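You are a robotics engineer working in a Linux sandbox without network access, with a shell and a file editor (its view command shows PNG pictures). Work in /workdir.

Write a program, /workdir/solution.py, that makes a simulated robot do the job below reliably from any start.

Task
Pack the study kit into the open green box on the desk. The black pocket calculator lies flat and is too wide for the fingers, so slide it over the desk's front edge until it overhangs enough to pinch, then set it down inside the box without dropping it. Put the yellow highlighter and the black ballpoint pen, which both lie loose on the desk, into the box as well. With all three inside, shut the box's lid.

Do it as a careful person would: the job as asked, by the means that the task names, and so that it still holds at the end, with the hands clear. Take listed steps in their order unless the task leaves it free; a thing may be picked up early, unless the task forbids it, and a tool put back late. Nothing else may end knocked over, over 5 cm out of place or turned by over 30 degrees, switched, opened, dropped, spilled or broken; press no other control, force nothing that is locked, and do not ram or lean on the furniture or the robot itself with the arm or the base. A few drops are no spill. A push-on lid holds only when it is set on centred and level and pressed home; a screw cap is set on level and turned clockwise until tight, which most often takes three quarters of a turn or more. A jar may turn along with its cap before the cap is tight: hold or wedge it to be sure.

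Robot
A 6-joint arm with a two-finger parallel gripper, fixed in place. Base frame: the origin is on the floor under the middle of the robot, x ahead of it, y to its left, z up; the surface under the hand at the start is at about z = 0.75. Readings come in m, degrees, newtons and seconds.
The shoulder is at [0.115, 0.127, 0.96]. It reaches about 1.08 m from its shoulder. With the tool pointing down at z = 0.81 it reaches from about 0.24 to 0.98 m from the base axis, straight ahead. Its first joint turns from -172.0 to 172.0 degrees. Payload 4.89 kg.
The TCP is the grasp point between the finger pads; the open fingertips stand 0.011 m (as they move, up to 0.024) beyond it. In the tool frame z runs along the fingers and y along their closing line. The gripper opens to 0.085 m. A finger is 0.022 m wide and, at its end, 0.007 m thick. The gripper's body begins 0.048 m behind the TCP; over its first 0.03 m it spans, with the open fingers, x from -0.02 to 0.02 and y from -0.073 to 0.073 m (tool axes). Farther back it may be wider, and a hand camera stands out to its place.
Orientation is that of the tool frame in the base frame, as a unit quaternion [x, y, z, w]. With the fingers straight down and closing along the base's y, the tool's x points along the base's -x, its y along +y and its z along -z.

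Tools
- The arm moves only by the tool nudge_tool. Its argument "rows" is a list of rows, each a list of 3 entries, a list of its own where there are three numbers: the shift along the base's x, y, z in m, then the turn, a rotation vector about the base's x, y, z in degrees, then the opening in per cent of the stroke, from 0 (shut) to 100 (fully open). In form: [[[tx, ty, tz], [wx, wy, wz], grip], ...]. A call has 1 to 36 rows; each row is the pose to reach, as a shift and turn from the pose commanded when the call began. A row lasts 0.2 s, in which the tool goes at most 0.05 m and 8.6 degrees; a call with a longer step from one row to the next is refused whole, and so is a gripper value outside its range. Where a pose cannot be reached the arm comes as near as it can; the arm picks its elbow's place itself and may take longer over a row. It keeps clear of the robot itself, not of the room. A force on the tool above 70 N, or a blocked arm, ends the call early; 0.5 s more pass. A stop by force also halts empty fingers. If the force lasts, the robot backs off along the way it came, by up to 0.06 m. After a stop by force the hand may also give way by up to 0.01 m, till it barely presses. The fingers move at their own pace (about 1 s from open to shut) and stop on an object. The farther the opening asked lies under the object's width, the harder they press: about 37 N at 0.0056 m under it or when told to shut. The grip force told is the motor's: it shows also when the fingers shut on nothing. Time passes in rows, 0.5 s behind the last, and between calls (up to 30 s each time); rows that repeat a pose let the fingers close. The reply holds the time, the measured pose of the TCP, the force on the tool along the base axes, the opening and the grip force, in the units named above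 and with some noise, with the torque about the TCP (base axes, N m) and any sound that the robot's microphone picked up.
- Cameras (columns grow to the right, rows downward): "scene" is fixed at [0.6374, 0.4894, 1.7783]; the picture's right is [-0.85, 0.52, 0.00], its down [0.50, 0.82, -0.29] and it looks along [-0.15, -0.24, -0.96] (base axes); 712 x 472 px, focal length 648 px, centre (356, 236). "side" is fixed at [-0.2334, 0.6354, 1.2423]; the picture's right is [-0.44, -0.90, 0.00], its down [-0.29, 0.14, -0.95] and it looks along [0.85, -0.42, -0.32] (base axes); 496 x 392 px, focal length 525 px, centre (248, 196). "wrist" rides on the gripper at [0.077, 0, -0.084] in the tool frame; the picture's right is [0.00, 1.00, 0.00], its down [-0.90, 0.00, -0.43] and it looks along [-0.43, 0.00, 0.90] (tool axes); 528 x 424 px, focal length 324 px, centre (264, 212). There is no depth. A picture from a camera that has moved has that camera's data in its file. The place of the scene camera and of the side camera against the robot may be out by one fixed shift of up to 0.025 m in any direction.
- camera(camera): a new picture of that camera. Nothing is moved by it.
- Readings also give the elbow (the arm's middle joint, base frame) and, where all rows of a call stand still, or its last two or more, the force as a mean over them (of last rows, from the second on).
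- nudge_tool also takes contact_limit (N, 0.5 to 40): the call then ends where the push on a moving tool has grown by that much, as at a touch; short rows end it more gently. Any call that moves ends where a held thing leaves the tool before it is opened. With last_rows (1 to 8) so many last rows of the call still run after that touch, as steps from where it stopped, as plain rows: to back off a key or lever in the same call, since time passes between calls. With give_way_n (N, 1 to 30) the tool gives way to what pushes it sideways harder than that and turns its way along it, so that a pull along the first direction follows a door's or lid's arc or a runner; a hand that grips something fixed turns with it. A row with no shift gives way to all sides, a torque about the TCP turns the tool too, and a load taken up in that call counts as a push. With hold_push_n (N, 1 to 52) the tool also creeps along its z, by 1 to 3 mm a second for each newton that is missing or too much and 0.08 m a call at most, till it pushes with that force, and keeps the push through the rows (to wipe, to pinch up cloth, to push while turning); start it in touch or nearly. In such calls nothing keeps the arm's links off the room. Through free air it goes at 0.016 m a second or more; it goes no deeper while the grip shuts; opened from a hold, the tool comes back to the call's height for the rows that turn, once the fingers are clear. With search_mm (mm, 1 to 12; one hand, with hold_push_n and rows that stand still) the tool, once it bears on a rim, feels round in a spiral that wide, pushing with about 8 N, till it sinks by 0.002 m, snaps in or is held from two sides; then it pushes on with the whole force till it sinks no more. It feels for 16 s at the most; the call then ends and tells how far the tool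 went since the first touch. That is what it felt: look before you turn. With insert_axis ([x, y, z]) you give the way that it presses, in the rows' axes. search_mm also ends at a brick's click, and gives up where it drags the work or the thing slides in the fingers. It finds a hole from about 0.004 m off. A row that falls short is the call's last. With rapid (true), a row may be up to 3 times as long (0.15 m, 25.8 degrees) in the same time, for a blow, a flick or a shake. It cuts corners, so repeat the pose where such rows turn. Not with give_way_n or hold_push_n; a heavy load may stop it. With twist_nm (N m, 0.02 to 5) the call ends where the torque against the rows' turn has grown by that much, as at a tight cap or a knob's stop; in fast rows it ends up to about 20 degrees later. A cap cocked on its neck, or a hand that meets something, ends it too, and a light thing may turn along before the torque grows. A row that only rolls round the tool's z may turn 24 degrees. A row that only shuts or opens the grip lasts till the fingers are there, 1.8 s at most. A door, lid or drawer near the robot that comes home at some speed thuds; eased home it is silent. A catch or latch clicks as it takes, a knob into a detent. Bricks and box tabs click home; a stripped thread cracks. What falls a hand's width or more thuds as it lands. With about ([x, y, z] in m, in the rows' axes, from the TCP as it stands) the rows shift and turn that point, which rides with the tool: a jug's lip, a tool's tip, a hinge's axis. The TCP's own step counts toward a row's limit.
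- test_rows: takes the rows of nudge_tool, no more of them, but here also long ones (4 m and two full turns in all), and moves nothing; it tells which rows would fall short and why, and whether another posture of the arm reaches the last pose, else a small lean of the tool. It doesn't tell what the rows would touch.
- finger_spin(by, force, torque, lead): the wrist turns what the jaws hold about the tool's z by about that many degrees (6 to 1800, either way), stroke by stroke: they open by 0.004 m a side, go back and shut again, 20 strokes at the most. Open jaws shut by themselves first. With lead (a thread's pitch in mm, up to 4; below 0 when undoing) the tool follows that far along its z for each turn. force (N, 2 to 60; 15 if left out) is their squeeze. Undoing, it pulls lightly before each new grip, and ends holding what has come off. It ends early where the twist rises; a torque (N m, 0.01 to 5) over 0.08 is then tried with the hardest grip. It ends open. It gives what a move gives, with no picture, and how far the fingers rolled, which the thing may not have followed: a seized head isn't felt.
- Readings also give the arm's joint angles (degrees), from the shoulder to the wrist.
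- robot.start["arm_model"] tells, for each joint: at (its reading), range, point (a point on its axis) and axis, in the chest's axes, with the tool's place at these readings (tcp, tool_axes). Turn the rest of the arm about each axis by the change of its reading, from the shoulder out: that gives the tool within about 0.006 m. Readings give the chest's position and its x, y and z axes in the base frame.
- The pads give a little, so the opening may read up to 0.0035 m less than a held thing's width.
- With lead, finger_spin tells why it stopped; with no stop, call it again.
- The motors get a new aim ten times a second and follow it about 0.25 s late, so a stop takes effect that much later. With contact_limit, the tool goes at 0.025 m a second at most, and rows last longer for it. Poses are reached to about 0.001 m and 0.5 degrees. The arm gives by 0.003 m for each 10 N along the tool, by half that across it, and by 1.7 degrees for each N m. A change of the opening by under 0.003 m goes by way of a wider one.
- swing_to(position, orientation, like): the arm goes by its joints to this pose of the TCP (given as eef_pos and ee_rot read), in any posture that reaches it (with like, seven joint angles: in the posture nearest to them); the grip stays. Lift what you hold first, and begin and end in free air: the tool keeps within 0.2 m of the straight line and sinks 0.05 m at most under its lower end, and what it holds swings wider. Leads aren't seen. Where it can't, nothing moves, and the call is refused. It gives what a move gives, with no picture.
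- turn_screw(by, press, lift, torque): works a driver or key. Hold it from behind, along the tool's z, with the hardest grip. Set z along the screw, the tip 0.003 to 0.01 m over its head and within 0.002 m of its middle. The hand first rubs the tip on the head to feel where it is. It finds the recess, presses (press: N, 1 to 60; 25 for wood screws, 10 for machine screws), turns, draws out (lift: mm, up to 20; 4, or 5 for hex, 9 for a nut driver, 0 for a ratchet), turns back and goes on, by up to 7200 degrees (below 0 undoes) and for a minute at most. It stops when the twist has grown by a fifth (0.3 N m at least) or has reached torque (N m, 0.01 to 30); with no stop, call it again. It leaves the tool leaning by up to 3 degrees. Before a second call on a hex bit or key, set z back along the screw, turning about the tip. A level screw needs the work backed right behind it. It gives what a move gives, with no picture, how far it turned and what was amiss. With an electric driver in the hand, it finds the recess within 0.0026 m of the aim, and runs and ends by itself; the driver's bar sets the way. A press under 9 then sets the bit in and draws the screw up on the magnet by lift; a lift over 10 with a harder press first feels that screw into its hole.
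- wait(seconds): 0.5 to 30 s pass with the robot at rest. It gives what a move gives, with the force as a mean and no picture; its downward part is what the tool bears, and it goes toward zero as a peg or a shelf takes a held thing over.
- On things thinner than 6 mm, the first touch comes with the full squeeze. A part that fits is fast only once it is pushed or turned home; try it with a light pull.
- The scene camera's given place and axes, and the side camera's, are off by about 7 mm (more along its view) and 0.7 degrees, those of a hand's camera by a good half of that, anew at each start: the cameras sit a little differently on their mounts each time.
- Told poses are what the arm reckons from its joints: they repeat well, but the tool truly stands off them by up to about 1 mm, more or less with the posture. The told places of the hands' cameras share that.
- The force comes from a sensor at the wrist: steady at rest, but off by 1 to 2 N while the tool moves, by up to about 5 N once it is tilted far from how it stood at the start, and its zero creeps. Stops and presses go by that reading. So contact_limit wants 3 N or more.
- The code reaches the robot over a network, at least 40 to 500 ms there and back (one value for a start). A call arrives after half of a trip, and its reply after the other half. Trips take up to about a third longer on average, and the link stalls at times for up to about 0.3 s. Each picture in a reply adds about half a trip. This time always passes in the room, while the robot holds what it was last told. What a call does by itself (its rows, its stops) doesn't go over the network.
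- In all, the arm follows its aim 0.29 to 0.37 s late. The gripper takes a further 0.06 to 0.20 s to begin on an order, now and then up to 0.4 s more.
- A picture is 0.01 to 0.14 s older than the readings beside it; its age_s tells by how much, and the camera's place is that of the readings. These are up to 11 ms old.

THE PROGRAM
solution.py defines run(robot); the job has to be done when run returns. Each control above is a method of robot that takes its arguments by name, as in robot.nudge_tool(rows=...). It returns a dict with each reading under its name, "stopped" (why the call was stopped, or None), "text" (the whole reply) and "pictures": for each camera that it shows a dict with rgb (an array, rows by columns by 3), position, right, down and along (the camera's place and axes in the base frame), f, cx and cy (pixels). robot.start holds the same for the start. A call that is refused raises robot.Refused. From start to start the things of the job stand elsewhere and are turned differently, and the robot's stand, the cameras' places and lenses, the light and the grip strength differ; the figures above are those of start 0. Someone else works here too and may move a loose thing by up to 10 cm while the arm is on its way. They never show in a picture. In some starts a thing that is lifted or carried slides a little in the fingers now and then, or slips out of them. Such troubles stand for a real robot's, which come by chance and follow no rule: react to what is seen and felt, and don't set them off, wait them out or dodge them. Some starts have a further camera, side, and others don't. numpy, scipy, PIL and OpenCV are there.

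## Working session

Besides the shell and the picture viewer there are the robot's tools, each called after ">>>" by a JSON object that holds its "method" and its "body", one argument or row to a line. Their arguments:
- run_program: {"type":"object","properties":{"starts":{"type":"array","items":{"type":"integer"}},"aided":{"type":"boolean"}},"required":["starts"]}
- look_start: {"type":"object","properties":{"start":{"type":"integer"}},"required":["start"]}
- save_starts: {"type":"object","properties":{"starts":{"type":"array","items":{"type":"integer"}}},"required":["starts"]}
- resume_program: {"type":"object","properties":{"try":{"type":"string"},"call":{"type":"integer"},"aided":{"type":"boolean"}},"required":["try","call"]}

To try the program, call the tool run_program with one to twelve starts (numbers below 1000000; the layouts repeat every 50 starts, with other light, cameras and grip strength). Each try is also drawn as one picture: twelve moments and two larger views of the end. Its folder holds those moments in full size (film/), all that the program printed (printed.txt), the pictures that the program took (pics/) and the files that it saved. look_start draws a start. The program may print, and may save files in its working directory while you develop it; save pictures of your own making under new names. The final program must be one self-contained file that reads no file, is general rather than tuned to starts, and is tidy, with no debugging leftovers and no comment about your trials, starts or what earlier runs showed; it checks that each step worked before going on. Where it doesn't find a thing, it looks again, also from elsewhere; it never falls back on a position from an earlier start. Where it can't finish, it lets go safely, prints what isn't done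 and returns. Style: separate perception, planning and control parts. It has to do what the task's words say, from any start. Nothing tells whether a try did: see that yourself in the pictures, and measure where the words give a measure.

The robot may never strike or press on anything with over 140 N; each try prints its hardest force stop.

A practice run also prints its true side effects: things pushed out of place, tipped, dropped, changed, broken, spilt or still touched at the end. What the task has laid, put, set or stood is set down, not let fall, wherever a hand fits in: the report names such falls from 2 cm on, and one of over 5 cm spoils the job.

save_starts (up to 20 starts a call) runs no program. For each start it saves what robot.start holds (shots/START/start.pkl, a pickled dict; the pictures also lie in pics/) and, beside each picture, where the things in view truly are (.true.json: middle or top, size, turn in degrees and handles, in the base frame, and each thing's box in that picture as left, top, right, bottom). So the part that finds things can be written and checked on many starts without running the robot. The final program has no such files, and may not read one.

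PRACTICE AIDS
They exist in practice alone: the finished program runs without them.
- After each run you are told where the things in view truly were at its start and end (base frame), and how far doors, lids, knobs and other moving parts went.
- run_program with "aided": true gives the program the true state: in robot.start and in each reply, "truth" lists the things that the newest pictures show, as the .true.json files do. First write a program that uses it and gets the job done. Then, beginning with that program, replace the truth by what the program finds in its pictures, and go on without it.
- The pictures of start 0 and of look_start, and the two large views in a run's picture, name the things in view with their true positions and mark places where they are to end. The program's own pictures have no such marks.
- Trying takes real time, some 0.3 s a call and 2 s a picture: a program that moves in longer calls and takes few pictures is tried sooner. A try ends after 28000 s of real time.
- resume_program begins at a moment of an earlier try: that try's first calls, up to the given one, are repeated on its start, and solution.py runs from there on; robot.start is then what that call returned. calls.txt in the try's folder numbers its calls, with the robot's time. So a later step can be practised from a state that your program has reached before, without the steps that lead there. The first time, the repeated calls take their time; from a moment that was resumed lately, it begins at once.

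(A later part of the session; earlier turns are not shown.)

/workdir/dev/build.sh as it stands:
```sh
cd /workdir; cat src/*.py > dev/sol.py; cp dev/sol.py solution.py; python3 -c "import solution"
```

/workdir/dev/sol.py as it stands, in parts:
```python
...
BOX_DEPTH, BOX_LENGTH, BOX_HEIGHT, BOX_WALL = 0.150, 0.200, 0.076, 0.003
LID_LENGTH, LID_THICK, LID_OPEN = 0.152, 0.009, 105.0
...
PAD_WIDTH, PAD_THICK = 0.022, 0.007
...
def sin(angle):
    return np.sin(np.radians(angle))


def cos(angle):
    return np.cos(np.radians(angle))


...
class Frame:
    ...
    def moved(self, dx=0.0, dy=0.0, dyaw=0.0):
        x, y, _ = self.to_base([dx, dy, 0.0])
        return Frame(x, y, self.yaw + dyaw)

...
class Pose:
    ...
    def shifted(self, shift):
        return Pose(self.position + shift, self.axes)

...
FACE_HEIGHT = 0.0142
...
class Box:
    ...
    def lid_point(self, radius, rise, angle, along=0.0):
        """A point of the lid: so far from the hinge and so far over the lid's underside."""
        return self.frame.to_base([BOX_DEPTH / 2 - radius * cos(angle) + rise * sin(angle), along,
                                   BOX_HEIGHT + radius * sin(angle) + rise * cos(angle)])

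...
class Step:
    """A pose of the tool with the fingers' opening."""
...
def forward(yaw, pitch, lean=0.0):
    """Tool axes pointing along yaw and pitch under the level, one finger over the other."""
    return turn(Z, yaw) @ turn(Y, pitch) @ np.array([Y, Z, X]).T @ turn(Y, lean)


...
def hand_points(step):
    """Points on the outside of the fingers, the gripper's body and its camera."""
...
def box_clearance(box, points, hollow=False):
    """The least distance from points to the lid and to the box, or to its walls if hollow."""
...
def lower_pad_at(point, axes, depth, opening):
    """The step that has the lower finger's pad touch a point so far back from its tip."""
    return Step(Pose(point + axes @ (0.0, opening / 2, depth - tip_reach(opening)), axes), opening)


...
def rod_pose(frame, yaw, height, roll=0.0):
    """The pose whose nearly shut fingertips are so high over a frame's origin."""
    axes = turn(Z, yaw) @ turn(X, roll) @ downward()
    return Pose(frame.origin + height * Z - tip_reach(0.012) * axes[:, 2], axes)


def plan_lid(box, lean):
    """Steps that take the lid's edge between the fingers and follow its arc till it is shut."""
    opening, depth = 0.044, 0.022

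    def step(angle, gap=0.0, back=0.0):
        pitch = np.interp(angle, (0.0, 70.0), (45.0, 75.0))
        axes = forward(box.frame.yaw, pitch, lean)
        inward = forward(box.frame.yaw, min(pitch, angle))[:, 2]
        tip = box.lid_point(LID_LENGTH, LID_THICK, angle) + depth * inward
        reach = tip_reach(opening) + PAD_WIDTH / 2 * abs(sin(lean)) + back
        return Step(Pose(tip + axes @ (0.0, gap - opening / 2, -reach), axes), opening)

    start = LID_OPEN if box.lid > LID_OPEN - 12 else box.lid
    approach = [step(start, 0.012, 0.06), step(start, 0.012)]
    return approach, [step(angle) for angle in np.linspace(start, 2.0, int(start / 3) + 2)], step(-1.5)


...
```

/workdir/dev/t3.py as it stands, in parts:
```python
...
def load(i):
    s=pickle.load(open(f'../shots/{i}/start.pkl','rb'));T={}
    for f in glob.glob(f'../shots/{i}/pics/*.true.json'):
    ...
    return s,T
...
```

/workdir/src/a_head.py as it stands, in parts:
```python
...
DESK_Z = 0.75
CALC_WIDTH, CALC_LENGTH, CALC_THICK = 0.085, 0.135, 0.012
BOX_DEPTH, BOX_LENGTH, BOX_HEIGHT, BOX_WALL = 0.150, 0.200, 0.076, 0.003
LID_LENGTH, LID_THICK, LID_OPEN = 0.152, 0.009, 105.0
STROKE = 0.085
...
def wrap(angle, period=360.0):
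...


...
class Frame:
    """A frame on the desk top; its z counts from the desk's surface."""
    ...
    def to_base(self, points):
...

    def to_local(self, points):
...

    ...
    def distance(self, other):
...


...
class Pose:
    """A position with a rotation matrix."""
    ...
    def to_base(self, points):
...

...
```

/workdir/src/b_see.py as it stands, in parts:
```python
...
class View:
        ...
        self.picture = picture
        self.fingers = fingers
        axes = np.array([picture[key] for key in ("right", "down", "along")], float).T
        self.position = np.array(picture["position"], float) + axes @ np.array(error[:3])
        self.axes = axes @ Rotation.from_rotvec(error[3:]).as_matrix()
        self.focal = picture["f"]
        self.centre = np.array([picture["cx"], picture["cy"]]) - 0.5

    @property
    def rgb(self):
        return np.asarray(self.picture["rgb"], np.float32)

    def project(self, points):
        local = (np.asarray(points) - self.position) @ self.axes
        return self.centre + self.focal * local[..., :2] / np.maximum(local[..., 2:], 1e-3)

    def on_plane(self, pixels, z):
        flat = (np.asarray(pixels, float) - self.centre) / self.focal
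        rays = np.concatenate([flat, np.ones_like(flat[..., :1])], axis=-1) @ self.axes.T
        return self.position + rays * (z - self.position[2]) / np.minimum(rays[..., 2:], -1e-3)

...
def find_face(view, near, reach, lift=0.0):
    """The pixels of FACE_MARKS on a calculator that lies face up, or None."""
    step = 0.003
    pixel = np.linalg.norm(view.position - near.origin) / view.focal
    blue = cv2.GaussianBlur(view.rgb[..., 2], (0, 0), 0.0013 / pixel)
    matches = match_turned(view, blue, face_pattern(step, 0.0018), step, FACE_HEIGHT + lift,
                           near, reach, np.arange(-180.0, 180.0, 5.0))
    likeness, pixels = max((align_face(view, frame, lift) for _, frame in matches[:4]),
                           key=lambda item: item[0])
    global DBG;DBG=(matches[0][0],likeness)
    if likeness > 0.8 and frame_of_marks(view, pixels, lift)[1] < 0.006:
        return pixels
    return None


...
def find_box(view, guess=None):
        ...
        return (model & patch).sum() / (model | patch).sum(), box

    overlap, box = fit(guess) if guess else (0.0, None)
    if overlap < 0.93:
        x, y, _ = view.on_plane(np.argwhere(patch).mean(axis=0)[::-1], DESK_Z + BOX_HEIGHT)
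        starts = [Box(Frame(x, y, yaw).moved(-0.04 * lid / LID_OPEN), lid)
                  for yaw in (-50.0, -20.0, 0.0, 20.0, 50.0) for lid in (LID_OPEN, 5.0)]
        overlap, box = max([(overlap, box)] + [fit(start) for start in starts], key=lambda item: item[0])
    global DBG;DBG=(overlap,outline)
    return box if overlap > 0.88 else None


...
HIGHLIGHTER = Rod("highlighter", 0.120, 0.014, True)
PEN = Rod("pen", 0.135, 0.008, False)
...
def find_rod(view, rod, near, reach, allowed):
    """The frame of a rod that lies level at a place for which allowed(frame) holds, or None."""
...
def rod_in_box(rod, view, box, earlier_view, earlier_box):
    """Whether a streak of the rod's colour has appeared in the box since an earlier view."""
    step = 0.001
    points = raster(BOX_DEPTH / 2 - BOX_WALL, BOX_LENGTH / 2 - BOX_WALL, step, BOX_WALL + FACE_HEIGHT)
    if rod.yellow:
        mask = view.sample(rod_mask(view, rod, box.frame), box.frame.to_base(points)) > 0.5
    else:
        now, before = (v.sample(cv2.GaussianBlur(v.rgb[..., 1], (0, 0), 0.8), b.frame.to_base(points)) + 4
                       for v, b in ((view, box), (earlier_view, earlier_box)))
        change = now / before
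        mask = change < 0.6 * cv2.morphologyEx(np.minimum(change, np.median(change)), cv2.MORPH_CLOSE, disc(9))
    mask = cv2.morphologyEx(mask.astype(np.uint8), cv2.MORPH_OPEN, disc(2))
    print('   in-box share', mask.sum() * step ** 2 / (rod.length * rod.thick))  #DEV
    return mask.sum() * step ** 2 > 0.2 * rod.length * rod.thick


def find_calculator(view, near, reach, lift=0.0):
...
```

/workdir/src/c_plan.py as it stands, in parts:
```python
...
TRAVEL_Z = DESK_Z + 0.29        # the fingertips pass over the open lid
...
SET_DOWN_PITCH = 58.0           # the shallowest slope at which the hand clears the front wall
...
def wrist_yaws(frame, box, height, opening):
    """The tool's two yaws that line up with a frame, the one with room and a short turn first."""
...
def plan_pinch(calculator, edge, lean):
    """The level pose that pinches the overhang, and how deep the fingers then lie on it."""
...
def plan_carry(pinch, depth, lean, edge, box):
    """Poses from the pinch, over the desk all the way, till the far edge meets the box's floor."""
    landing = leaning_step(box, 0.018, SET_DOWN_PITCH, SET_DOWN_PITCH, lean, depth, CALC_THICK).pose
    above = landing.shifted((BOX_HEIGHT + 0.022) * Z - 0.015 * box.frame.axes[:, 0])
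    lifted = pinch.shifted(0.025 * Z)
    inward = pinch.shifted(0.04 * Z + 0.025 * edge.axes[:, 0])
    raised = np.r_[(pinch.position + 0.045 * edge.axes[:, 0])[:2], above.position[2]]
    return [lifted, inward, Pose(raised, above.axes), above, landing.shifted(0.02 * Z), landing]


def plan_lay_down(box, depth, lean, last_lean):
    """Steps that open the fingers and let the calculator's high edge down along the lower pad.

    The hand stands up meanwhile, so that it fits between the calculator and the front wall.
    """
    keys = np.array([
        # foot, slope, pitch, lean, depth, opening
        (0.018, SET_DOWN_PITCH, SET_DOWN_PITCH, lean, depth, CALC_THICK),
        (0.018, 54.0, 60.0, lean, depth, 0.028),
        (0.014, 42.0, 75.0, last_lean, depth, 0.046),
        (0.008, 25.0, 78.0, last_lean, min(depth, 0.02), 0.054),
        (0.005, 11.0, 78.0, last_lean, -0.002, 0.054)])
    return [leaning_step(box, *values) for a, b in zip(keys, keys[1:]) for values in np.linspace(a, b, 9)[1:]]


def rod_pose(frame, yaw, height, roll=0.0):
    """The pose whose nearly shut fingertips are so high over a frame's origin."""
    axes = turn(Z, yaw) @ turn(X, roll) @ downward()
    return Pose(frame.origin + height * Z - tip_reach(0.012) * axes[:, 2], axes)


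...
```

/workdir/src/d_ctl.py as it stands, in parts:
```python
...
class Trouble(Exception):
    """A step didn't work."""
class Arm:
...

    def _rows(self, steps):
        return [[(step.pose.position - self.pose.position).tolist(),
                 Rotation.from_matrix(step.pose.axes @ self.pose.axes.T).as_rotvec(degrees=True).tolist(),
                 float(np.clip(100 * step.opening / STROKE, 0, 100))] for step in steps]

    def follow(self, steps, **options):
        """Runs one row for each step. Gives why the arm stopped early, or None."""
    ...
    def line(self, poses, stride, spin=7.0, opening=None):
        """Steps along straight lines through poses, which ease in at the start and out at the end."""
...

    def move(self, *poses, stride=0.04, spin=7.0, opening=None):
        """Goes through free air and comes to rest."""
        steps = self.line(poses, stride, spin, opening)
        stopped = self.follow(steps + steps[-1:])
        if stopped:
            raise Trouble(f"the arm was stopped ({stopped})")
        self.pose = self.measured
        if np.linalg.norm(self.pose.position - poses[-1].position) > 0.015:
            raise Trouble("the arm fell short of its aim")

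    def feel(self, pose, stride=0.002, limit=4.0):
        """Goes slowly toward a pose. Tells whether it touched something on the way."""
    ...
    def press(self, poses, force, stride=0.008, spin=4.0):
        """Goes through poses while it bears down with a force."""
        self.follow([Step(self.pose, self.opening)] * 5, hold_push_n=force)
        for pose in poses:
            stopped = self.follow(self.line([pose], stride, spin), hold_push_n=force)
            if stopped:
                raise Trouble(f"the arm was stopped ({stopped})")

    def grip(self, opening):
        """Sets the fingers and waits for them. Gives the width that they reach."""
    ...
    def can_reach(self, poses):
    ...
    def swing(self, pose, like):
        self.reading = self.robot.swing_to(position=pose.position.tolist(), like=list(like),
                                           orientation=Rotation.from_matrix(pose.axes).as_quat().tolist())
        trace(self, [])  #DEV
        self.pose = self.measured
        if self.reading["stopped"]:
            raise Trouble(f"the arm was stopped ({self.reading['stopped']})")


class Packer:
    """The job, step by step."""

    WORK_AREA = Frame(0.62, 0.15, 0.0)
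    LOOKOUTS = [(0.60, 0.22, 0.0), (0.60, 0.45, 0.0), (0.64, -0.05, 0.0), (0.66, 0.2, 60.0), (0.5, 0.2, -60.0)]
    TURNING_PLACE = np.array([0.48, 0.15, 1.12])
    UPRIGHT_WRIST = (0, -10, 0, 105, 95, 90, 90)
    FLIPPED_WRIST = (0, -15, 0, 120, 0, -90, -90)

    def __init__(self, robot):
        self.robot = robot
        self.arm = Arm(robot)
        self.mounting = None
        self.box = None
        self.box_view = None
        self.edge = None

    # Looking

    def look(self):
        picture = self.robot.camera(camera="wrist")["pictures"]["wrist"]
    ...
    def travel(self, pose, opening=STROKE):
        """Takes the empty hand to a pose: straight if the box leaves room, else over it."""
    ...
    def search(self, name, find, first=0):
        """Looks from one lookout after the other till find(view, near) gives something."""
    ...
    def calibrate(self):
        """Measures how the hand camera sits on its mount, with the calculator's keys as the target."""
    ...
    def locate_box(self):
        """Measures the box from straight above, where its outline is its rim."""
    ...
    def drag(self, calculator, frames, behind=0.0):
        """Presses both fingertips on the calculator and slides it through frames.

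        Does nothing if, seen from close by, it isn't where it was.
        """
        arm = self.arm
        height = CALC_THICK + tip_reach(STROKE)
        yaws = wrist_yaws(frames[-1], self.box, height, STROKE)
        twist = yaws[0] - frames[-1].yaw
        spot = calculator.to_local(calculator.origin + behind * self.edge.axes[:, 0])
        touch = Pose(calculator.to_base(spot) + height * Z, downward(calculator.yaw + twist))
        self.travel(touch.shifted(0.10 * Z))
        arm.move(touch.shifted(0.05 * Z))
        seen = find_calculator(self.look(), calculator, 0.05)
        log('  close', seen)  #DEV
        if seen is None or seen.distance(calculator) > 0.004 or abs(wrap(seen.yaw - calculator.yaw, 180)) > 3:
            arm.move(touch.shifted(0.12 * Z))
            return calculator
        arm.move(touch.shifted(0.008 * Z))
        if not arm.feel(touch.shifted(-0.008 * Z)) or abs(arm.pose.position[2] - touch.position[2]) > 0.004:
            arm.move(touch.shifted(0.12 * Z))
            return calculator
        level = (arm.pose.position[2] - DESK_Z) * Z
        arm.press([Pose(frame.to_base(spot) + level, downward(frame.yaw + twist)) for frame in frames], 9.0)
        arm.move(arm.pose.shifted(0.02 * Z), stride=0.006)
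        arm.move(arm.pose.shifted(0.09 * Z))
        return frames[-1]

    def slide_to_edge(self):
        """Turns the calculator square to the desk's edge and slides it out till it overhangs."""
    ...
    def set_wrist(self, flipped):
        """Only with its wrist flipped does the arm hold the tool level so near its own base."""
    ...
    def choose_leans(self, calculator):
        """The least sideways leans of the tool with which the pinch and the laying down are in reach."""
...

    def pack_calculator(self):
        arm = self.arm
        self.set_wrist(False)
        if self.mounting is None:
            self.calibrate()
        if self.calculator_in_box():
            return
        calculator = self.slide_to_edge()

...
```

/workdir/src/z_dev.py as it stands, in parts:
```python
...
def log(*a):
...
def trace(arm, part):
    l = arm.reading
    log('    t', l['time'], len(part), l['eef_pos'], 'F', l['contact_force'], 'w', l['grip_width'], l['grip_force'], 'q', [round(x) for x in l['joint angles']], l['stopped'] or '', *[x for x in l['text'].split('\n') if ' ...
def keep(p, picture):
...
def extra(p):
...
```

View /workdir/dev/m1.png

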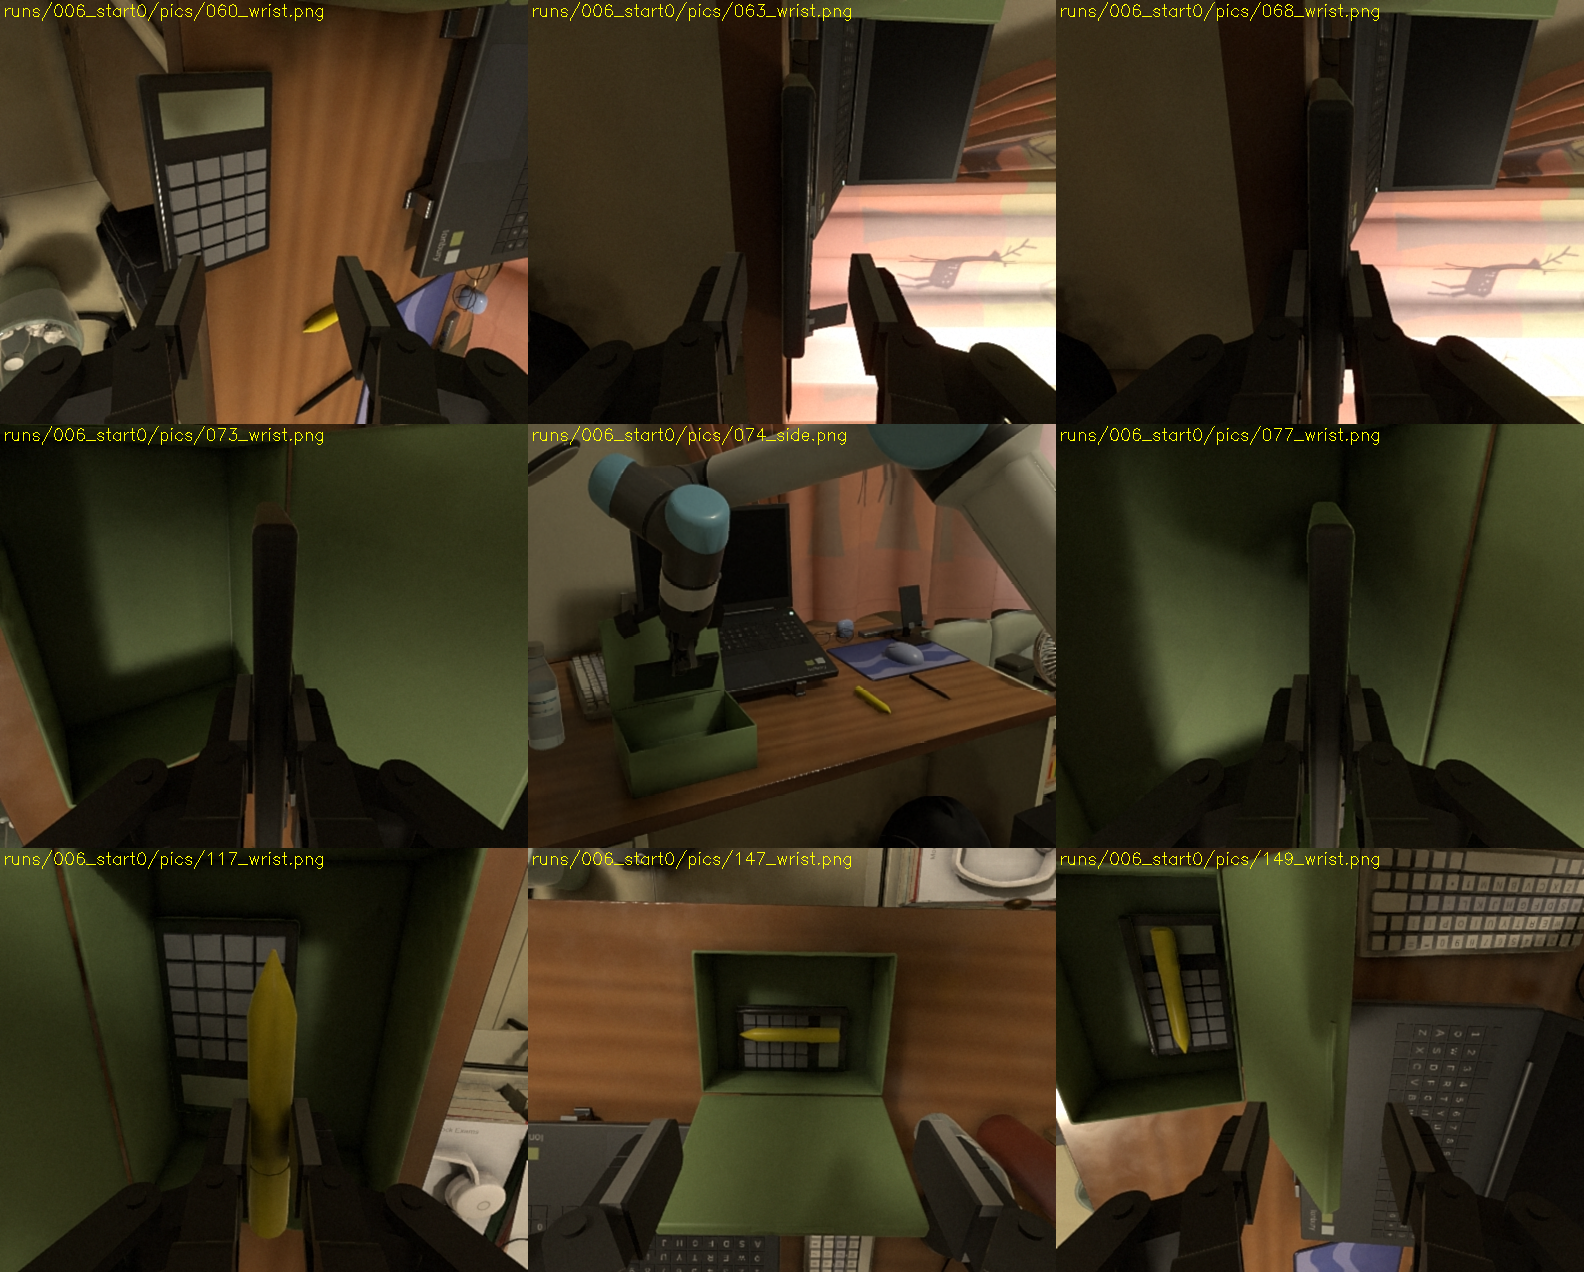

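```bash
cd /workdir && cp -r src dev/src_v1 && python3 - <<'E'
import re
p='src/c_plan.py'; s=open(p).read()
i=s.index('def plan_lid(')
s=s[:i]+'''def plan_rod_roll(box, lane, opening):
    """The roll of the hand that leaves it most room when it lays a rod along the box."""
    def room(roll):
        pose = rod_pose(box.frame.moved(lane), box.frame.yaw + 90.0, BOX_WALL + FACE_HEIGHT, roll)
        return box_clearance(box, hand_points(Step(pose, opening)), hollow=True)
    return max(np.arange(-16.0, 17.0, 2.0), key=lambda roll: min(room(roll), 0.012) - 1e-5 * abs(roll))


def plan_lid(box, lean):
    """Steps that take the lid's edge between the fingers, let it down and press it home.

    The upper finger tips the lid forward; from there on it rests on the lower one.
    """
    opening = 0.044

    def step(angle, depth, gap):
        axes = forward(box.frame.yaw, np.interp(angle, (10.0, 75.0), (45.0, 75.0)), lean)
        corner = box.lid_point(LID_LENGTH, 0.0, angle) - gap * axes[:, 1]
        return lower_pad_at(corner, axes, (depth - PAD_WIDTH / 2 * abs(sin(lean))) / cos(lean), opening)

    start = LID_OPEN if box.lid > LID_OPEN - 12 else box.lid
    angles, depths, gaps = np.array([(2.0, -0.004, 0.0), (5.0, 0.006, 0.0), (10.0, 0.014, 0.0), (30.0, 0.022, 0.0),
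                                     (50.0, 0.024, 0.005), (70.0, 0.024, 0.025)]).T
    way = np.r_[np.arange(start, 11.0, -3.0), np.linspace(10.0, 2.0, 12)]
    arc = [step(angle, np.interp(angle, angles, depths), np.interp(angle, angles, gaps)) for angle in way]
    return step(start, -0.04, gaps[-1]), arc, [step(0.0, -0.006, 0.02), step(0.0, 0.016, 0.02), step(-1.5, 0.016, 0.036)]
'''
open(p,'w').write(s)
E
cat > dev/t7.py <<'E'
import sys; sys.path.insert(0,'/workdir/dev')
from sol import *
import matplotlib; matplotlib.use('Agg')
E
python3 -c "import matplotlib; print(matplotlib.__version__)"; python3 - <<'E'
import json
for t in json.load(open('/workdir/shots/0/pics/000_scene.true.json')) if __import__('os').path.exists('/workdir/shots/0/pics/000_scene.true.json') else []:
    if 'box' in str(t.get('name')): print(t)
E
ls shots/0 shots/0/pics
```

```text
shots/0:
pics
start.pkl

shots/0/pics:
000_scene.json
000_scene.png
000_scene.true.json
000_side.json
000_side.png
000_side.true.json
000_wrist.json
000_wrist.png
000_wrist.true.jsonTraceback (most recent call last):
  File "<string>", line 1, in <module>
    import matplotlib; print(matplotlib.__version__)
    ^^^^^^^^^^^^^^^^^
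ModuleNotFoundError: No module named 'matplotlib'
Traceback (most recent call last):
  File "<stdin>", line 3, in <module>
AttributeError: 'str' object has no attribute 'get'
```

```bash
cd /workdir && python3 - <<'E'
import json
d=json.load(open('/workdir/shots/0/pics/000_scene.true.json'))
for k,v in d.items():
    if isinstance(v,list):
        for t in v:
            if isinstance(t,dict) and any(w in str(t.get('name')) for w in ('box','calcul','pen','highl')): print(t)
    else: print(k,v)
p='src/c_plan.py'; s=open(p).read()
s=s.replace('''    return step(start, -0.04, gaps[-1]), arc, [step(0.0, -0.006, 0.02), step(0.0, 0.016, 0.02), step(-1.5, 0.016, 0.036)]
''','''    off = arc[-1].pose.shifted(-0.008 * box.frame.axes[:, 0])
    return step(start, -0.04, gaps[-1]), arc, off
''').replace("let it down and press it home.","and let it down: before, the arc, and off it.").replace("fingers, and let","fingers and let")
open(p,'w').write(s)
E
python3 - <<'E'
import cv2
im=cv2.imread('/workdir/runs/006_start0/pics/171_wrist.png'); im2=cv2.imread('/workdir/runs/006_start0/pics/154_wrist.png')
import numpy as np
f=lambda i: cv2.resize((255*(i[100:400,100:430]/255.)**0.6).astype('uint8'),None,fx=2,fy=2,interpolation=cv2.INTER_CUBIC)
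cv2.imwrite('/workdir/dev/m1.png',np.hstack([f(im),f(im2)]))
E
```

```text
time_s 0.0
{'name': 'calculator', 'centre': [0.543, 0.22, 0.756], 'size': [0.085, 0.135, 0.012], 'yaw': 43.0, 'tilt': 0, 'foot_top_z': [0.75, 0.762], 'box': [259, 219, 352, 288]}
{'name': 'keepsake box', 'top': [0.555, 0.453, 0.753], 'size': [0.186, 0.136], 'yaw': 180.0}
{'name': 'highlighter', 'centre': [0.595, 0.053, 0.757], 'size': [0.016, 0.014, 0.12], 'yaw': -90.0, 'tilt': 90, 'foot_top_z': [0.75, 0.764], 'box': [196, 169, 260, 208]}
{'name': 'keepsake box', 'centre': [0.555, 0.453, 0.788], 'size': [0.2, 0.15, 0.076], 'yaw': -90.0, 'tilt': 0, 'foot_top_z': [0.75, 0.826], 'box': [298, 293, 458, 467]}
{'name': 'ballpoint pen', 'centre': [0.602, -0.097, 0.754], 'size': [0.01, 0.008, 0.135], 'yaw': -90.0, 'tilt': 90, 'foot_top_z': [0.748, 0.76], 'box': [148, 103, 218, 142]}
{'name': 'keepsake box lid', 'centre': [0.656, 0.453, 0.896], 'handles': [[0.676, 0.453, 0.969]], 'moves': 'turns', 'axis': [0.0, 1.0, 0.0], 'pivot': [0.63, 0.453, 0.826], 'now': 105.0, 'shut_open': [0.0, 105.0], 'box': [253, 346, 368, 472]}
```

View /workdir/dev/m1.png

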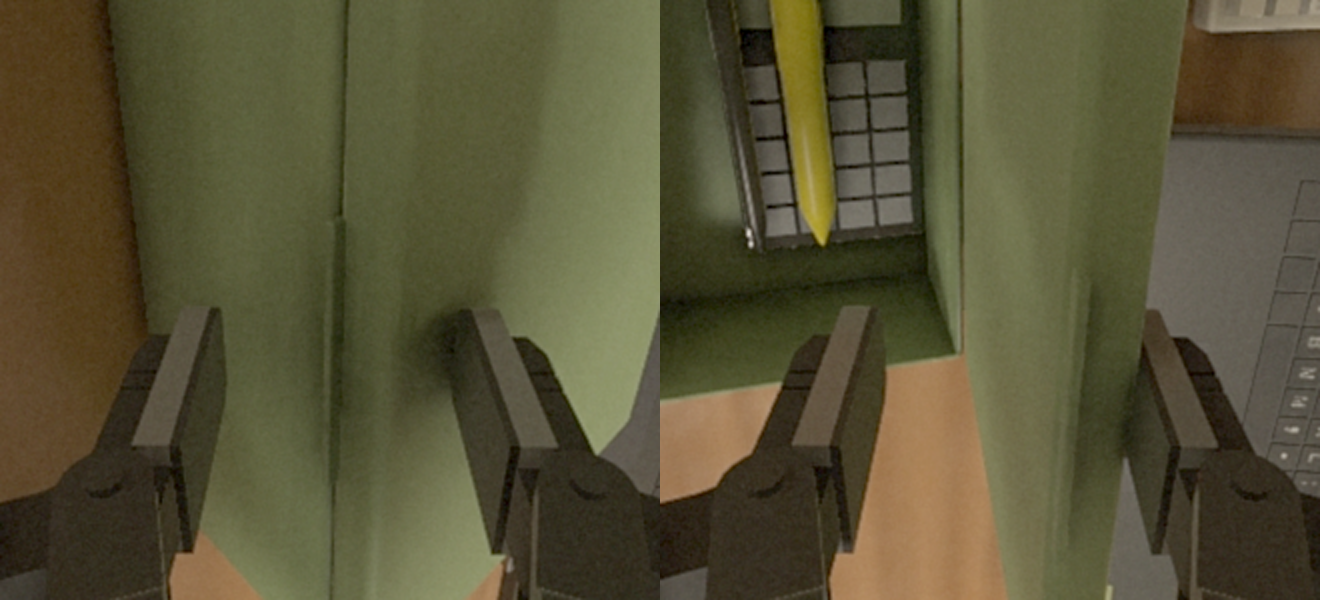

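```bash
cd /workdir && python3 - <<'E'
p='src/d_ctl.py'; s=open(p).read()

s=s.replace('''    def _rows(self, steps):''','''    @property
    def holding(self):
        return self.opening == 0.0 and self.width > 0.003

    def _rows(self, steps):''')

s=s.replace('''    def move(self, *poses, stride=0.04, spin=7.0, opening=None):
        """Goes through free air and comes to rest."""
        steps = self.line(poses, stride, spin, opening)
        stopped = self.follow(steps + steps[-1:])
        if stopped:
            raise Trouble(f"the arm was stopped ({stopped})")
        self.pose = self.measured
''','''    def perform(self, steps, **options):
        """Runs steps that nothing should stop."""
        stopped = self.follow(steps, **options)
        if stopped:
            raise Trouble(f"the arm was {stopped}")

    def move(self, *poses, stride=0.04, spin=7.0, opening=None):
        """Goes through free air and comes to rest."""
        steps = self.line(poses, stride, spin, opening)
        self.perform(steps + steps[-1:])
        self.pose = self.measured
''')
s=s.replace('''            stopped = self.follow(self.line([pose], stride, spin), hold_push_n=force)
            if stopped:
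                raise Trouble(f"the arm was stopped ({stopped})")
''','''            self.perform(self.line([pose], stride, spin), hold_push_n=force)
''')
s=s.replace('''raise Trouble(f"the arm was stopped ({self.reading['stopped']})")''','''raise Trouble(f"the arm was {self.reading['stopped']}")''')
s=s.replace('''        self.edge = None

    # Looking''','''        self.edge = None
        self.before = {}
        self.way_back = []

    # Looking''')

i=s.index('    def pack_calculator(self):')
s=s[:i]+'''    def pinch_calculator(self, calculator):
        """Takes the overhang with one finger under it. Gives the pinch, its depth and the leans."""
        arm = self.arm
        self.set_wrist(True)
        lean, last_lean = self.choose_leans(calculator)
        pinch, _ = plan_pinch(calculator, self.edge, lean)
        arm.move(Pose(pinch.position + 0.12 * Z, forward(self.edge.yaw, 55.0, lean)), opening=0.07)
        seen = find_calculator(self.look(), calculator, 0.05)
        log('leans', lean, last_lean, 'flipped', seen)  #DEV
        if not lies_at(seen, calculator):
            raise Trouble("the calculator is no longer at the edge")
        pinch, depth = plan_pinch(calculator, self.edge, lean)
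        before = pinch.shifted(-(depth + 0.012) * pinch.axes[:, 2])
        arm.move(before.shifted(0.07 * Z), before, opening=0.04)
        if arm.feel(pinch, stride=0.004):
            raise Trouble("a finger met something short of the pinch")
        arm.grip(0.02)
        self.way_back = [pinch]
        if not CALC_THICK - 0.005 < arm.grip(0.0) < CALC_THICK + 0.004:
            raise Trouble("the pinch missed the calculator")
        return pinch, depth, lean, last_lean

    def pack_calculator(self):
        arm = self.arm
        self.set_wrist(False)
        if self.mounting is None:
            self.calibrate()
        if self.calculator_in_box():
            return
        pinch, depth, lean, last_lean = self.pinch_calculator(self.slide_to_edge())

        lifted, inward, raised, above, landing = plan_carry(pinch, depth, lean, self.edge, self.box)
        arm.move(lifted, inward, stride=0.012)
        self.way_back = [raised, inward, lifted, pinch]
        arm.move(raised, above, stride=0.03, spin=6.0)
        self.way_back.insert(0, above)
        self.look(); extra(self)  #DEV
        arm.feel(landing.shifted(-0.008 * Z), stride=0.004, limit=3.0)
        early = arm.pose.position[2] - landing.position[2]
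        log('early', early)  #DEV
        self.look(); extra(self)  #DEV
        if not arm.holding:
            raise Trouble("the calculator slipped out")
        if early > 0.03:
            raise Trouble("the calculator met something over the box's floor")
        arm.perform(plan_lay_down(self.box, depth - early / sin(SET_DOWN_PITCH), lean, last_lean))
        arm.move(arm.pose.shifted(-0.02 * arm.pose.axes[:, 2]), stride=0.004)
        arm.move(*plan_way_out(self.box, arm.pose, last_lean))
        self.set_wrist(False)
        if not self.calculator_in_box():
            raise Trouble("the calculator isn't seen in the box")

    def calculator_in_box(self):
        box = self.locate_box()
        calculator = find_calculator(self.box_view, box.frame, 0.06, lift=BOX_WALL)
        log('calc in box', calculator and box.frame.to_local(calculator.origin).round(4))  #DEV
        return calculator is not None and calculator.distance(box.frame) < 0.06

    # The pens

    def pick_rod(self, rod):
        arm = self.arm
        frame = self.search(rod.name, lambda view, near: find_rod(view, rod, near, 0.3, self.on_desk), first=2)
        for _ in range(4):
            log(rod.name, frame)  #DEV
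            yaw = wrist_yaws(frame, self.box, 0.025, 0.04)[0]
            self.travel(rod_pose(frame, yaw, 0.10), opening=0.05)
            arm.move(rod_pose(frame, yaw, 0.05))
            aim, frame = frame, find_rod(self.look(), rod, frame, 0.05, self.on_desk)
            if frame is None:
                raise Trouble(f"the {rod.name} is no longer where it was")
            if frame.distance(aim) < 0.015 and abs(wrap(frame.yaw - aim.yaw, 180)) < 8:
                break
        log('  close', frame)  #DEV
        yaw += wrap(frame.yaw - yaw, 180)
        arm.move(rod_pose(frame, yaw, 0.018), opening=rod.thick + 0.018)
        if arm.feel(rod_pose(frame, yaw, 0.001), stride=0.003):
            arm.move(arm.pose.shifted(0.0015 * Z))
        self.way_back = [arm.pose]
        if not rod.thick - 0.004 < arm.grip(0.0) < rod.thick + 0.005:
            raise Trouble(f"the fingers missed the {rod.name}")

    def rod_in_box(self, rod):
        self.locate_box()
        return rod_in_box(rod, self.box_view, self.box, *self.before[rod])

    def pack_rod(self, rod, lane):
        arm = self.arm
        if rod not in self.before:
            self.before[rod] = self.box_view, self.box
        elif self.rod_in_box(rod):
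            return
        self.pick_rod(rod)

        box, picked, release = self.box, arm.pose, rod.thick + 0.008
        spot, yaw, roll = box.frame.moved(lane), box.frame.yaw + 90.0, plan_rod_roll(box, lane, release)
        above = rod_pose(box.frame.moved(-0.01), yaw, BOX_HEIGHT + 0.025, roll)
        way = plan_rod_carry(box, picked, above)
        self.way_back = [way[0], picked.shifted(0.02 * Z), picked]
        arm.move(*way, stride=0.03)
        self.way_back = way[:0:-1] + self.way_back
        self.look(); extra(self)  #DEV
        if not arm.feel(rod_pose(spot, yaw, 0.05, roll), stride=0.005):
            arm.feel(rod_pose(spot, yaw, 0.002, roll), stride=0.003, limit=3.0)
        height = arm.pose.position[2] - rod_pose(spot, yaw, 0.0, roll).position[2]
        log('rod down', height, roll)  #DEV
        if not arm.holding:
            raise Trouble(f"the {rod.name} slipped out")
        if height > 0.055:
            raise Trouble(f"the {rod.name} met something over the box's floor")
        arm.grip(release)
        self.look()  #DEV
        arm.move(rod_pose(spot, yaw, 0.055, roll), above, stride=0.015)
        if not self.rod_in_box(rod):
            raise Trouble(f"the {rod.name} isn't seen in the box")

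    # The lid

    def shut_lid(self):
        arm = self.arm
        if self.locate_box().lid < LID_SHUT:
            return
        for lean in (0.0, 12.0, 24.0, -12.0, 36.0):
            before, arc, off = plan_lid(self.box, lean)
            home = off.shifted(-0.035 * Z)
            if arm.can_reach([step.pose for step in [before] + arc[::3]] + [home]):
                break
        else:
            raise Trouble("the lid is out of reach")
        self.travel(before.pose, before.opening)
        if arm.feel(arc[0].pose, stride=0.005, limit=3.0):
            raise Trouble("a finger met the lid's edge")
        arm.perform(arc)
        self.look()  #DEV
        arm.move(off, stride=0.002)
        arm.feel(home)
        arm.move(arm.pose.shifted(0.005 * Z - 0.05 * arm.pose.axes[:, 2]), stride=0.01)
        if self.locate_box().lid > LID_SHUT:
            raise Trouble("the lid isn't shut")

    # Recovery

    def get_clear(self):
        """Puts back what the hand still holds, backs it out and raises it."""
        arm = self.arm
        if arm.holding:
            *way, place = self.way_back
            if way:
                arm.move(*way, stride=0.02)
                arm.feel(place)
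            arm.grip(arm.width + 0.02)
        if arm.pose.position[2] < TRAVEL_Z - 0.01:
            arm.follow(arm.line([arm.pose.shifted(-0.045 * arm.pose.axes[:, 2])], 0.008))
            rise = arm.pose.shifted((TRAVEL_Z - arm.pose.position[2]) * Z)
            arm.follow(arm.line([rise], 0.025))

    def attempt(self, step, *arguments):
        """Tries a step several times. Tells whether it worked."""
        for _ in range(self.TRIES):
            try:
                step(*arguments)
                return True
            except (Trouble, self.robot.Refused) as trouble:
                print(f"Trouble: {trouble}.")
                log('TROUBLE', trouble)  #DEV
            try:
                self.get_clear()
            except (Trouble, self.robot.Refused) as trouble:
                print(f"Trouble in getting clear: {trouble}.")
                self.let_go()
        return False

    def let_go(self):
        """Sets what the hand holds down where it is."""
        arm = self.arm
        if arm.holding:
            arm.feel(arm.pose.shifted((DESK_Z - arm.pose.position[2]) * Z), stride=0.005)
            arm.grip(arm.width + 0.02)
        self.get_clear()


def run(robot):
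    packer = Packer(robot)
    packed = {"calculator": packer.attempt(packer.pack_calculator),
              "highlighter": packer.attempt(packer.pack_rod, HIGHLIGHTER, 0.030),
              "pen": packer.attempt(packer.pack_rod, PEN, 0.004)}
    missing = [name for name, done in packed.items() if not done]
    if missing:
        print(f"Not done: the box lacks the {' and the '.join(missing)}, so its lid is left open.")
    elif not packer.attempt(packer.shut_lid):
        print("Not done: all three things are in the box, but its lid isn't shut.")
    else:
        print("The calculator, the highlighter and the pen are in the box, and its lid is shut.")
'''
s=s.replace("    WORK_AREA = Frame(0.62, 0.15, 0.0)\n","    TRIES = 5\n")
s=s.replace("if seen is None or seen.distance(calculator) > 0.004 or abs(wrap(seen.yaw - calculator.yaw, 180)) > 3:","if not lies_at(seen, calculator):")
open(p,'w').write(s)

p='src/b_see.py'; s=open(p).read()
s=s.replace("    print('   in-box","    log('   in-box")
s+='''
def lies_at(seen, expected):
    return seen is not None and seen.distance(expected) < 0.004 and abs(wrap(seen.yaw - expected.yaw, 180)) < 3


'''
s=s.replace("    global DBG;DBG=(matches[0][0],likeness)\n","    global DBG;DBG=(matches[0][0],likeness)  #DEV\n").replace("DBG=(overlap,outline)\n","DBG=(overlap,outline)  #DEV\n")
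open(p,'w').write(s)

p='src/a_head.py'; s=open(p).read()
s=s.replace("LID_LENGTH, LID_THICK, LID_OPEN = 0.152, 0.009, 105.0","LID_LENGTH, LID_THICK = 0.152, 0.009\nLID_OPEN, LID_SHUT = 105.0, 5.0")
open(p,'w').write(s)

p='src/c_plan.py'; s=open(p).read()
s=s.replace("above, landing.shifted(0.02 * Z), landing]","above, landing]")
s=s.replace('''def rod_pose(''','''def plan_way_out(box, start, lean):
    """Poses that take the hand out of the box and away from the lid."""
    yaw = box.frame.yaw
    return [start.shifted(0.04 * Z), Pose(start.position + 0.10 * Z - 0.03 * X, forward(yaw, 55.0, lean)),
            Pose(box.frame.to_base([-0.09, -0.03, TRAVEL_Z - DESK_Z]), forward(yaw, 30.0, lean))]


def rod_pose(''')
s=s.replace('''def plan_rod_roll(''','''def plan_rod_carry(box, picked, above):
    """Poses from the grasp to a pose over the box: by its right side if that is free, else over the lid."""
    if box.frame.to_local(picked.position)[1] < -0.2:
        return [picked.shifted((above.position[2] - picked.position[2]) * Z),
                above.shifted(-0.2 * box.frame.axes[:, 1]), above]
    return [pose.shifted((TRAVEL_Z - pose.position[2]) * Z) for pose in (picked, above)] + [above]


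def plan_rod_roll(''')
open(p,'w').write(s)

p='src/z_dev.py'; s=open(p).read()
s=s.replace("l['stopped'] or ''","(l['stopped'] or '').replace('the force on the tool changed by as much as was asked','TOUCH').split('; the commanded')[0]")
open(p,'w').write(s)
E
sh dev/build.sh
```

```text
(no output)
```

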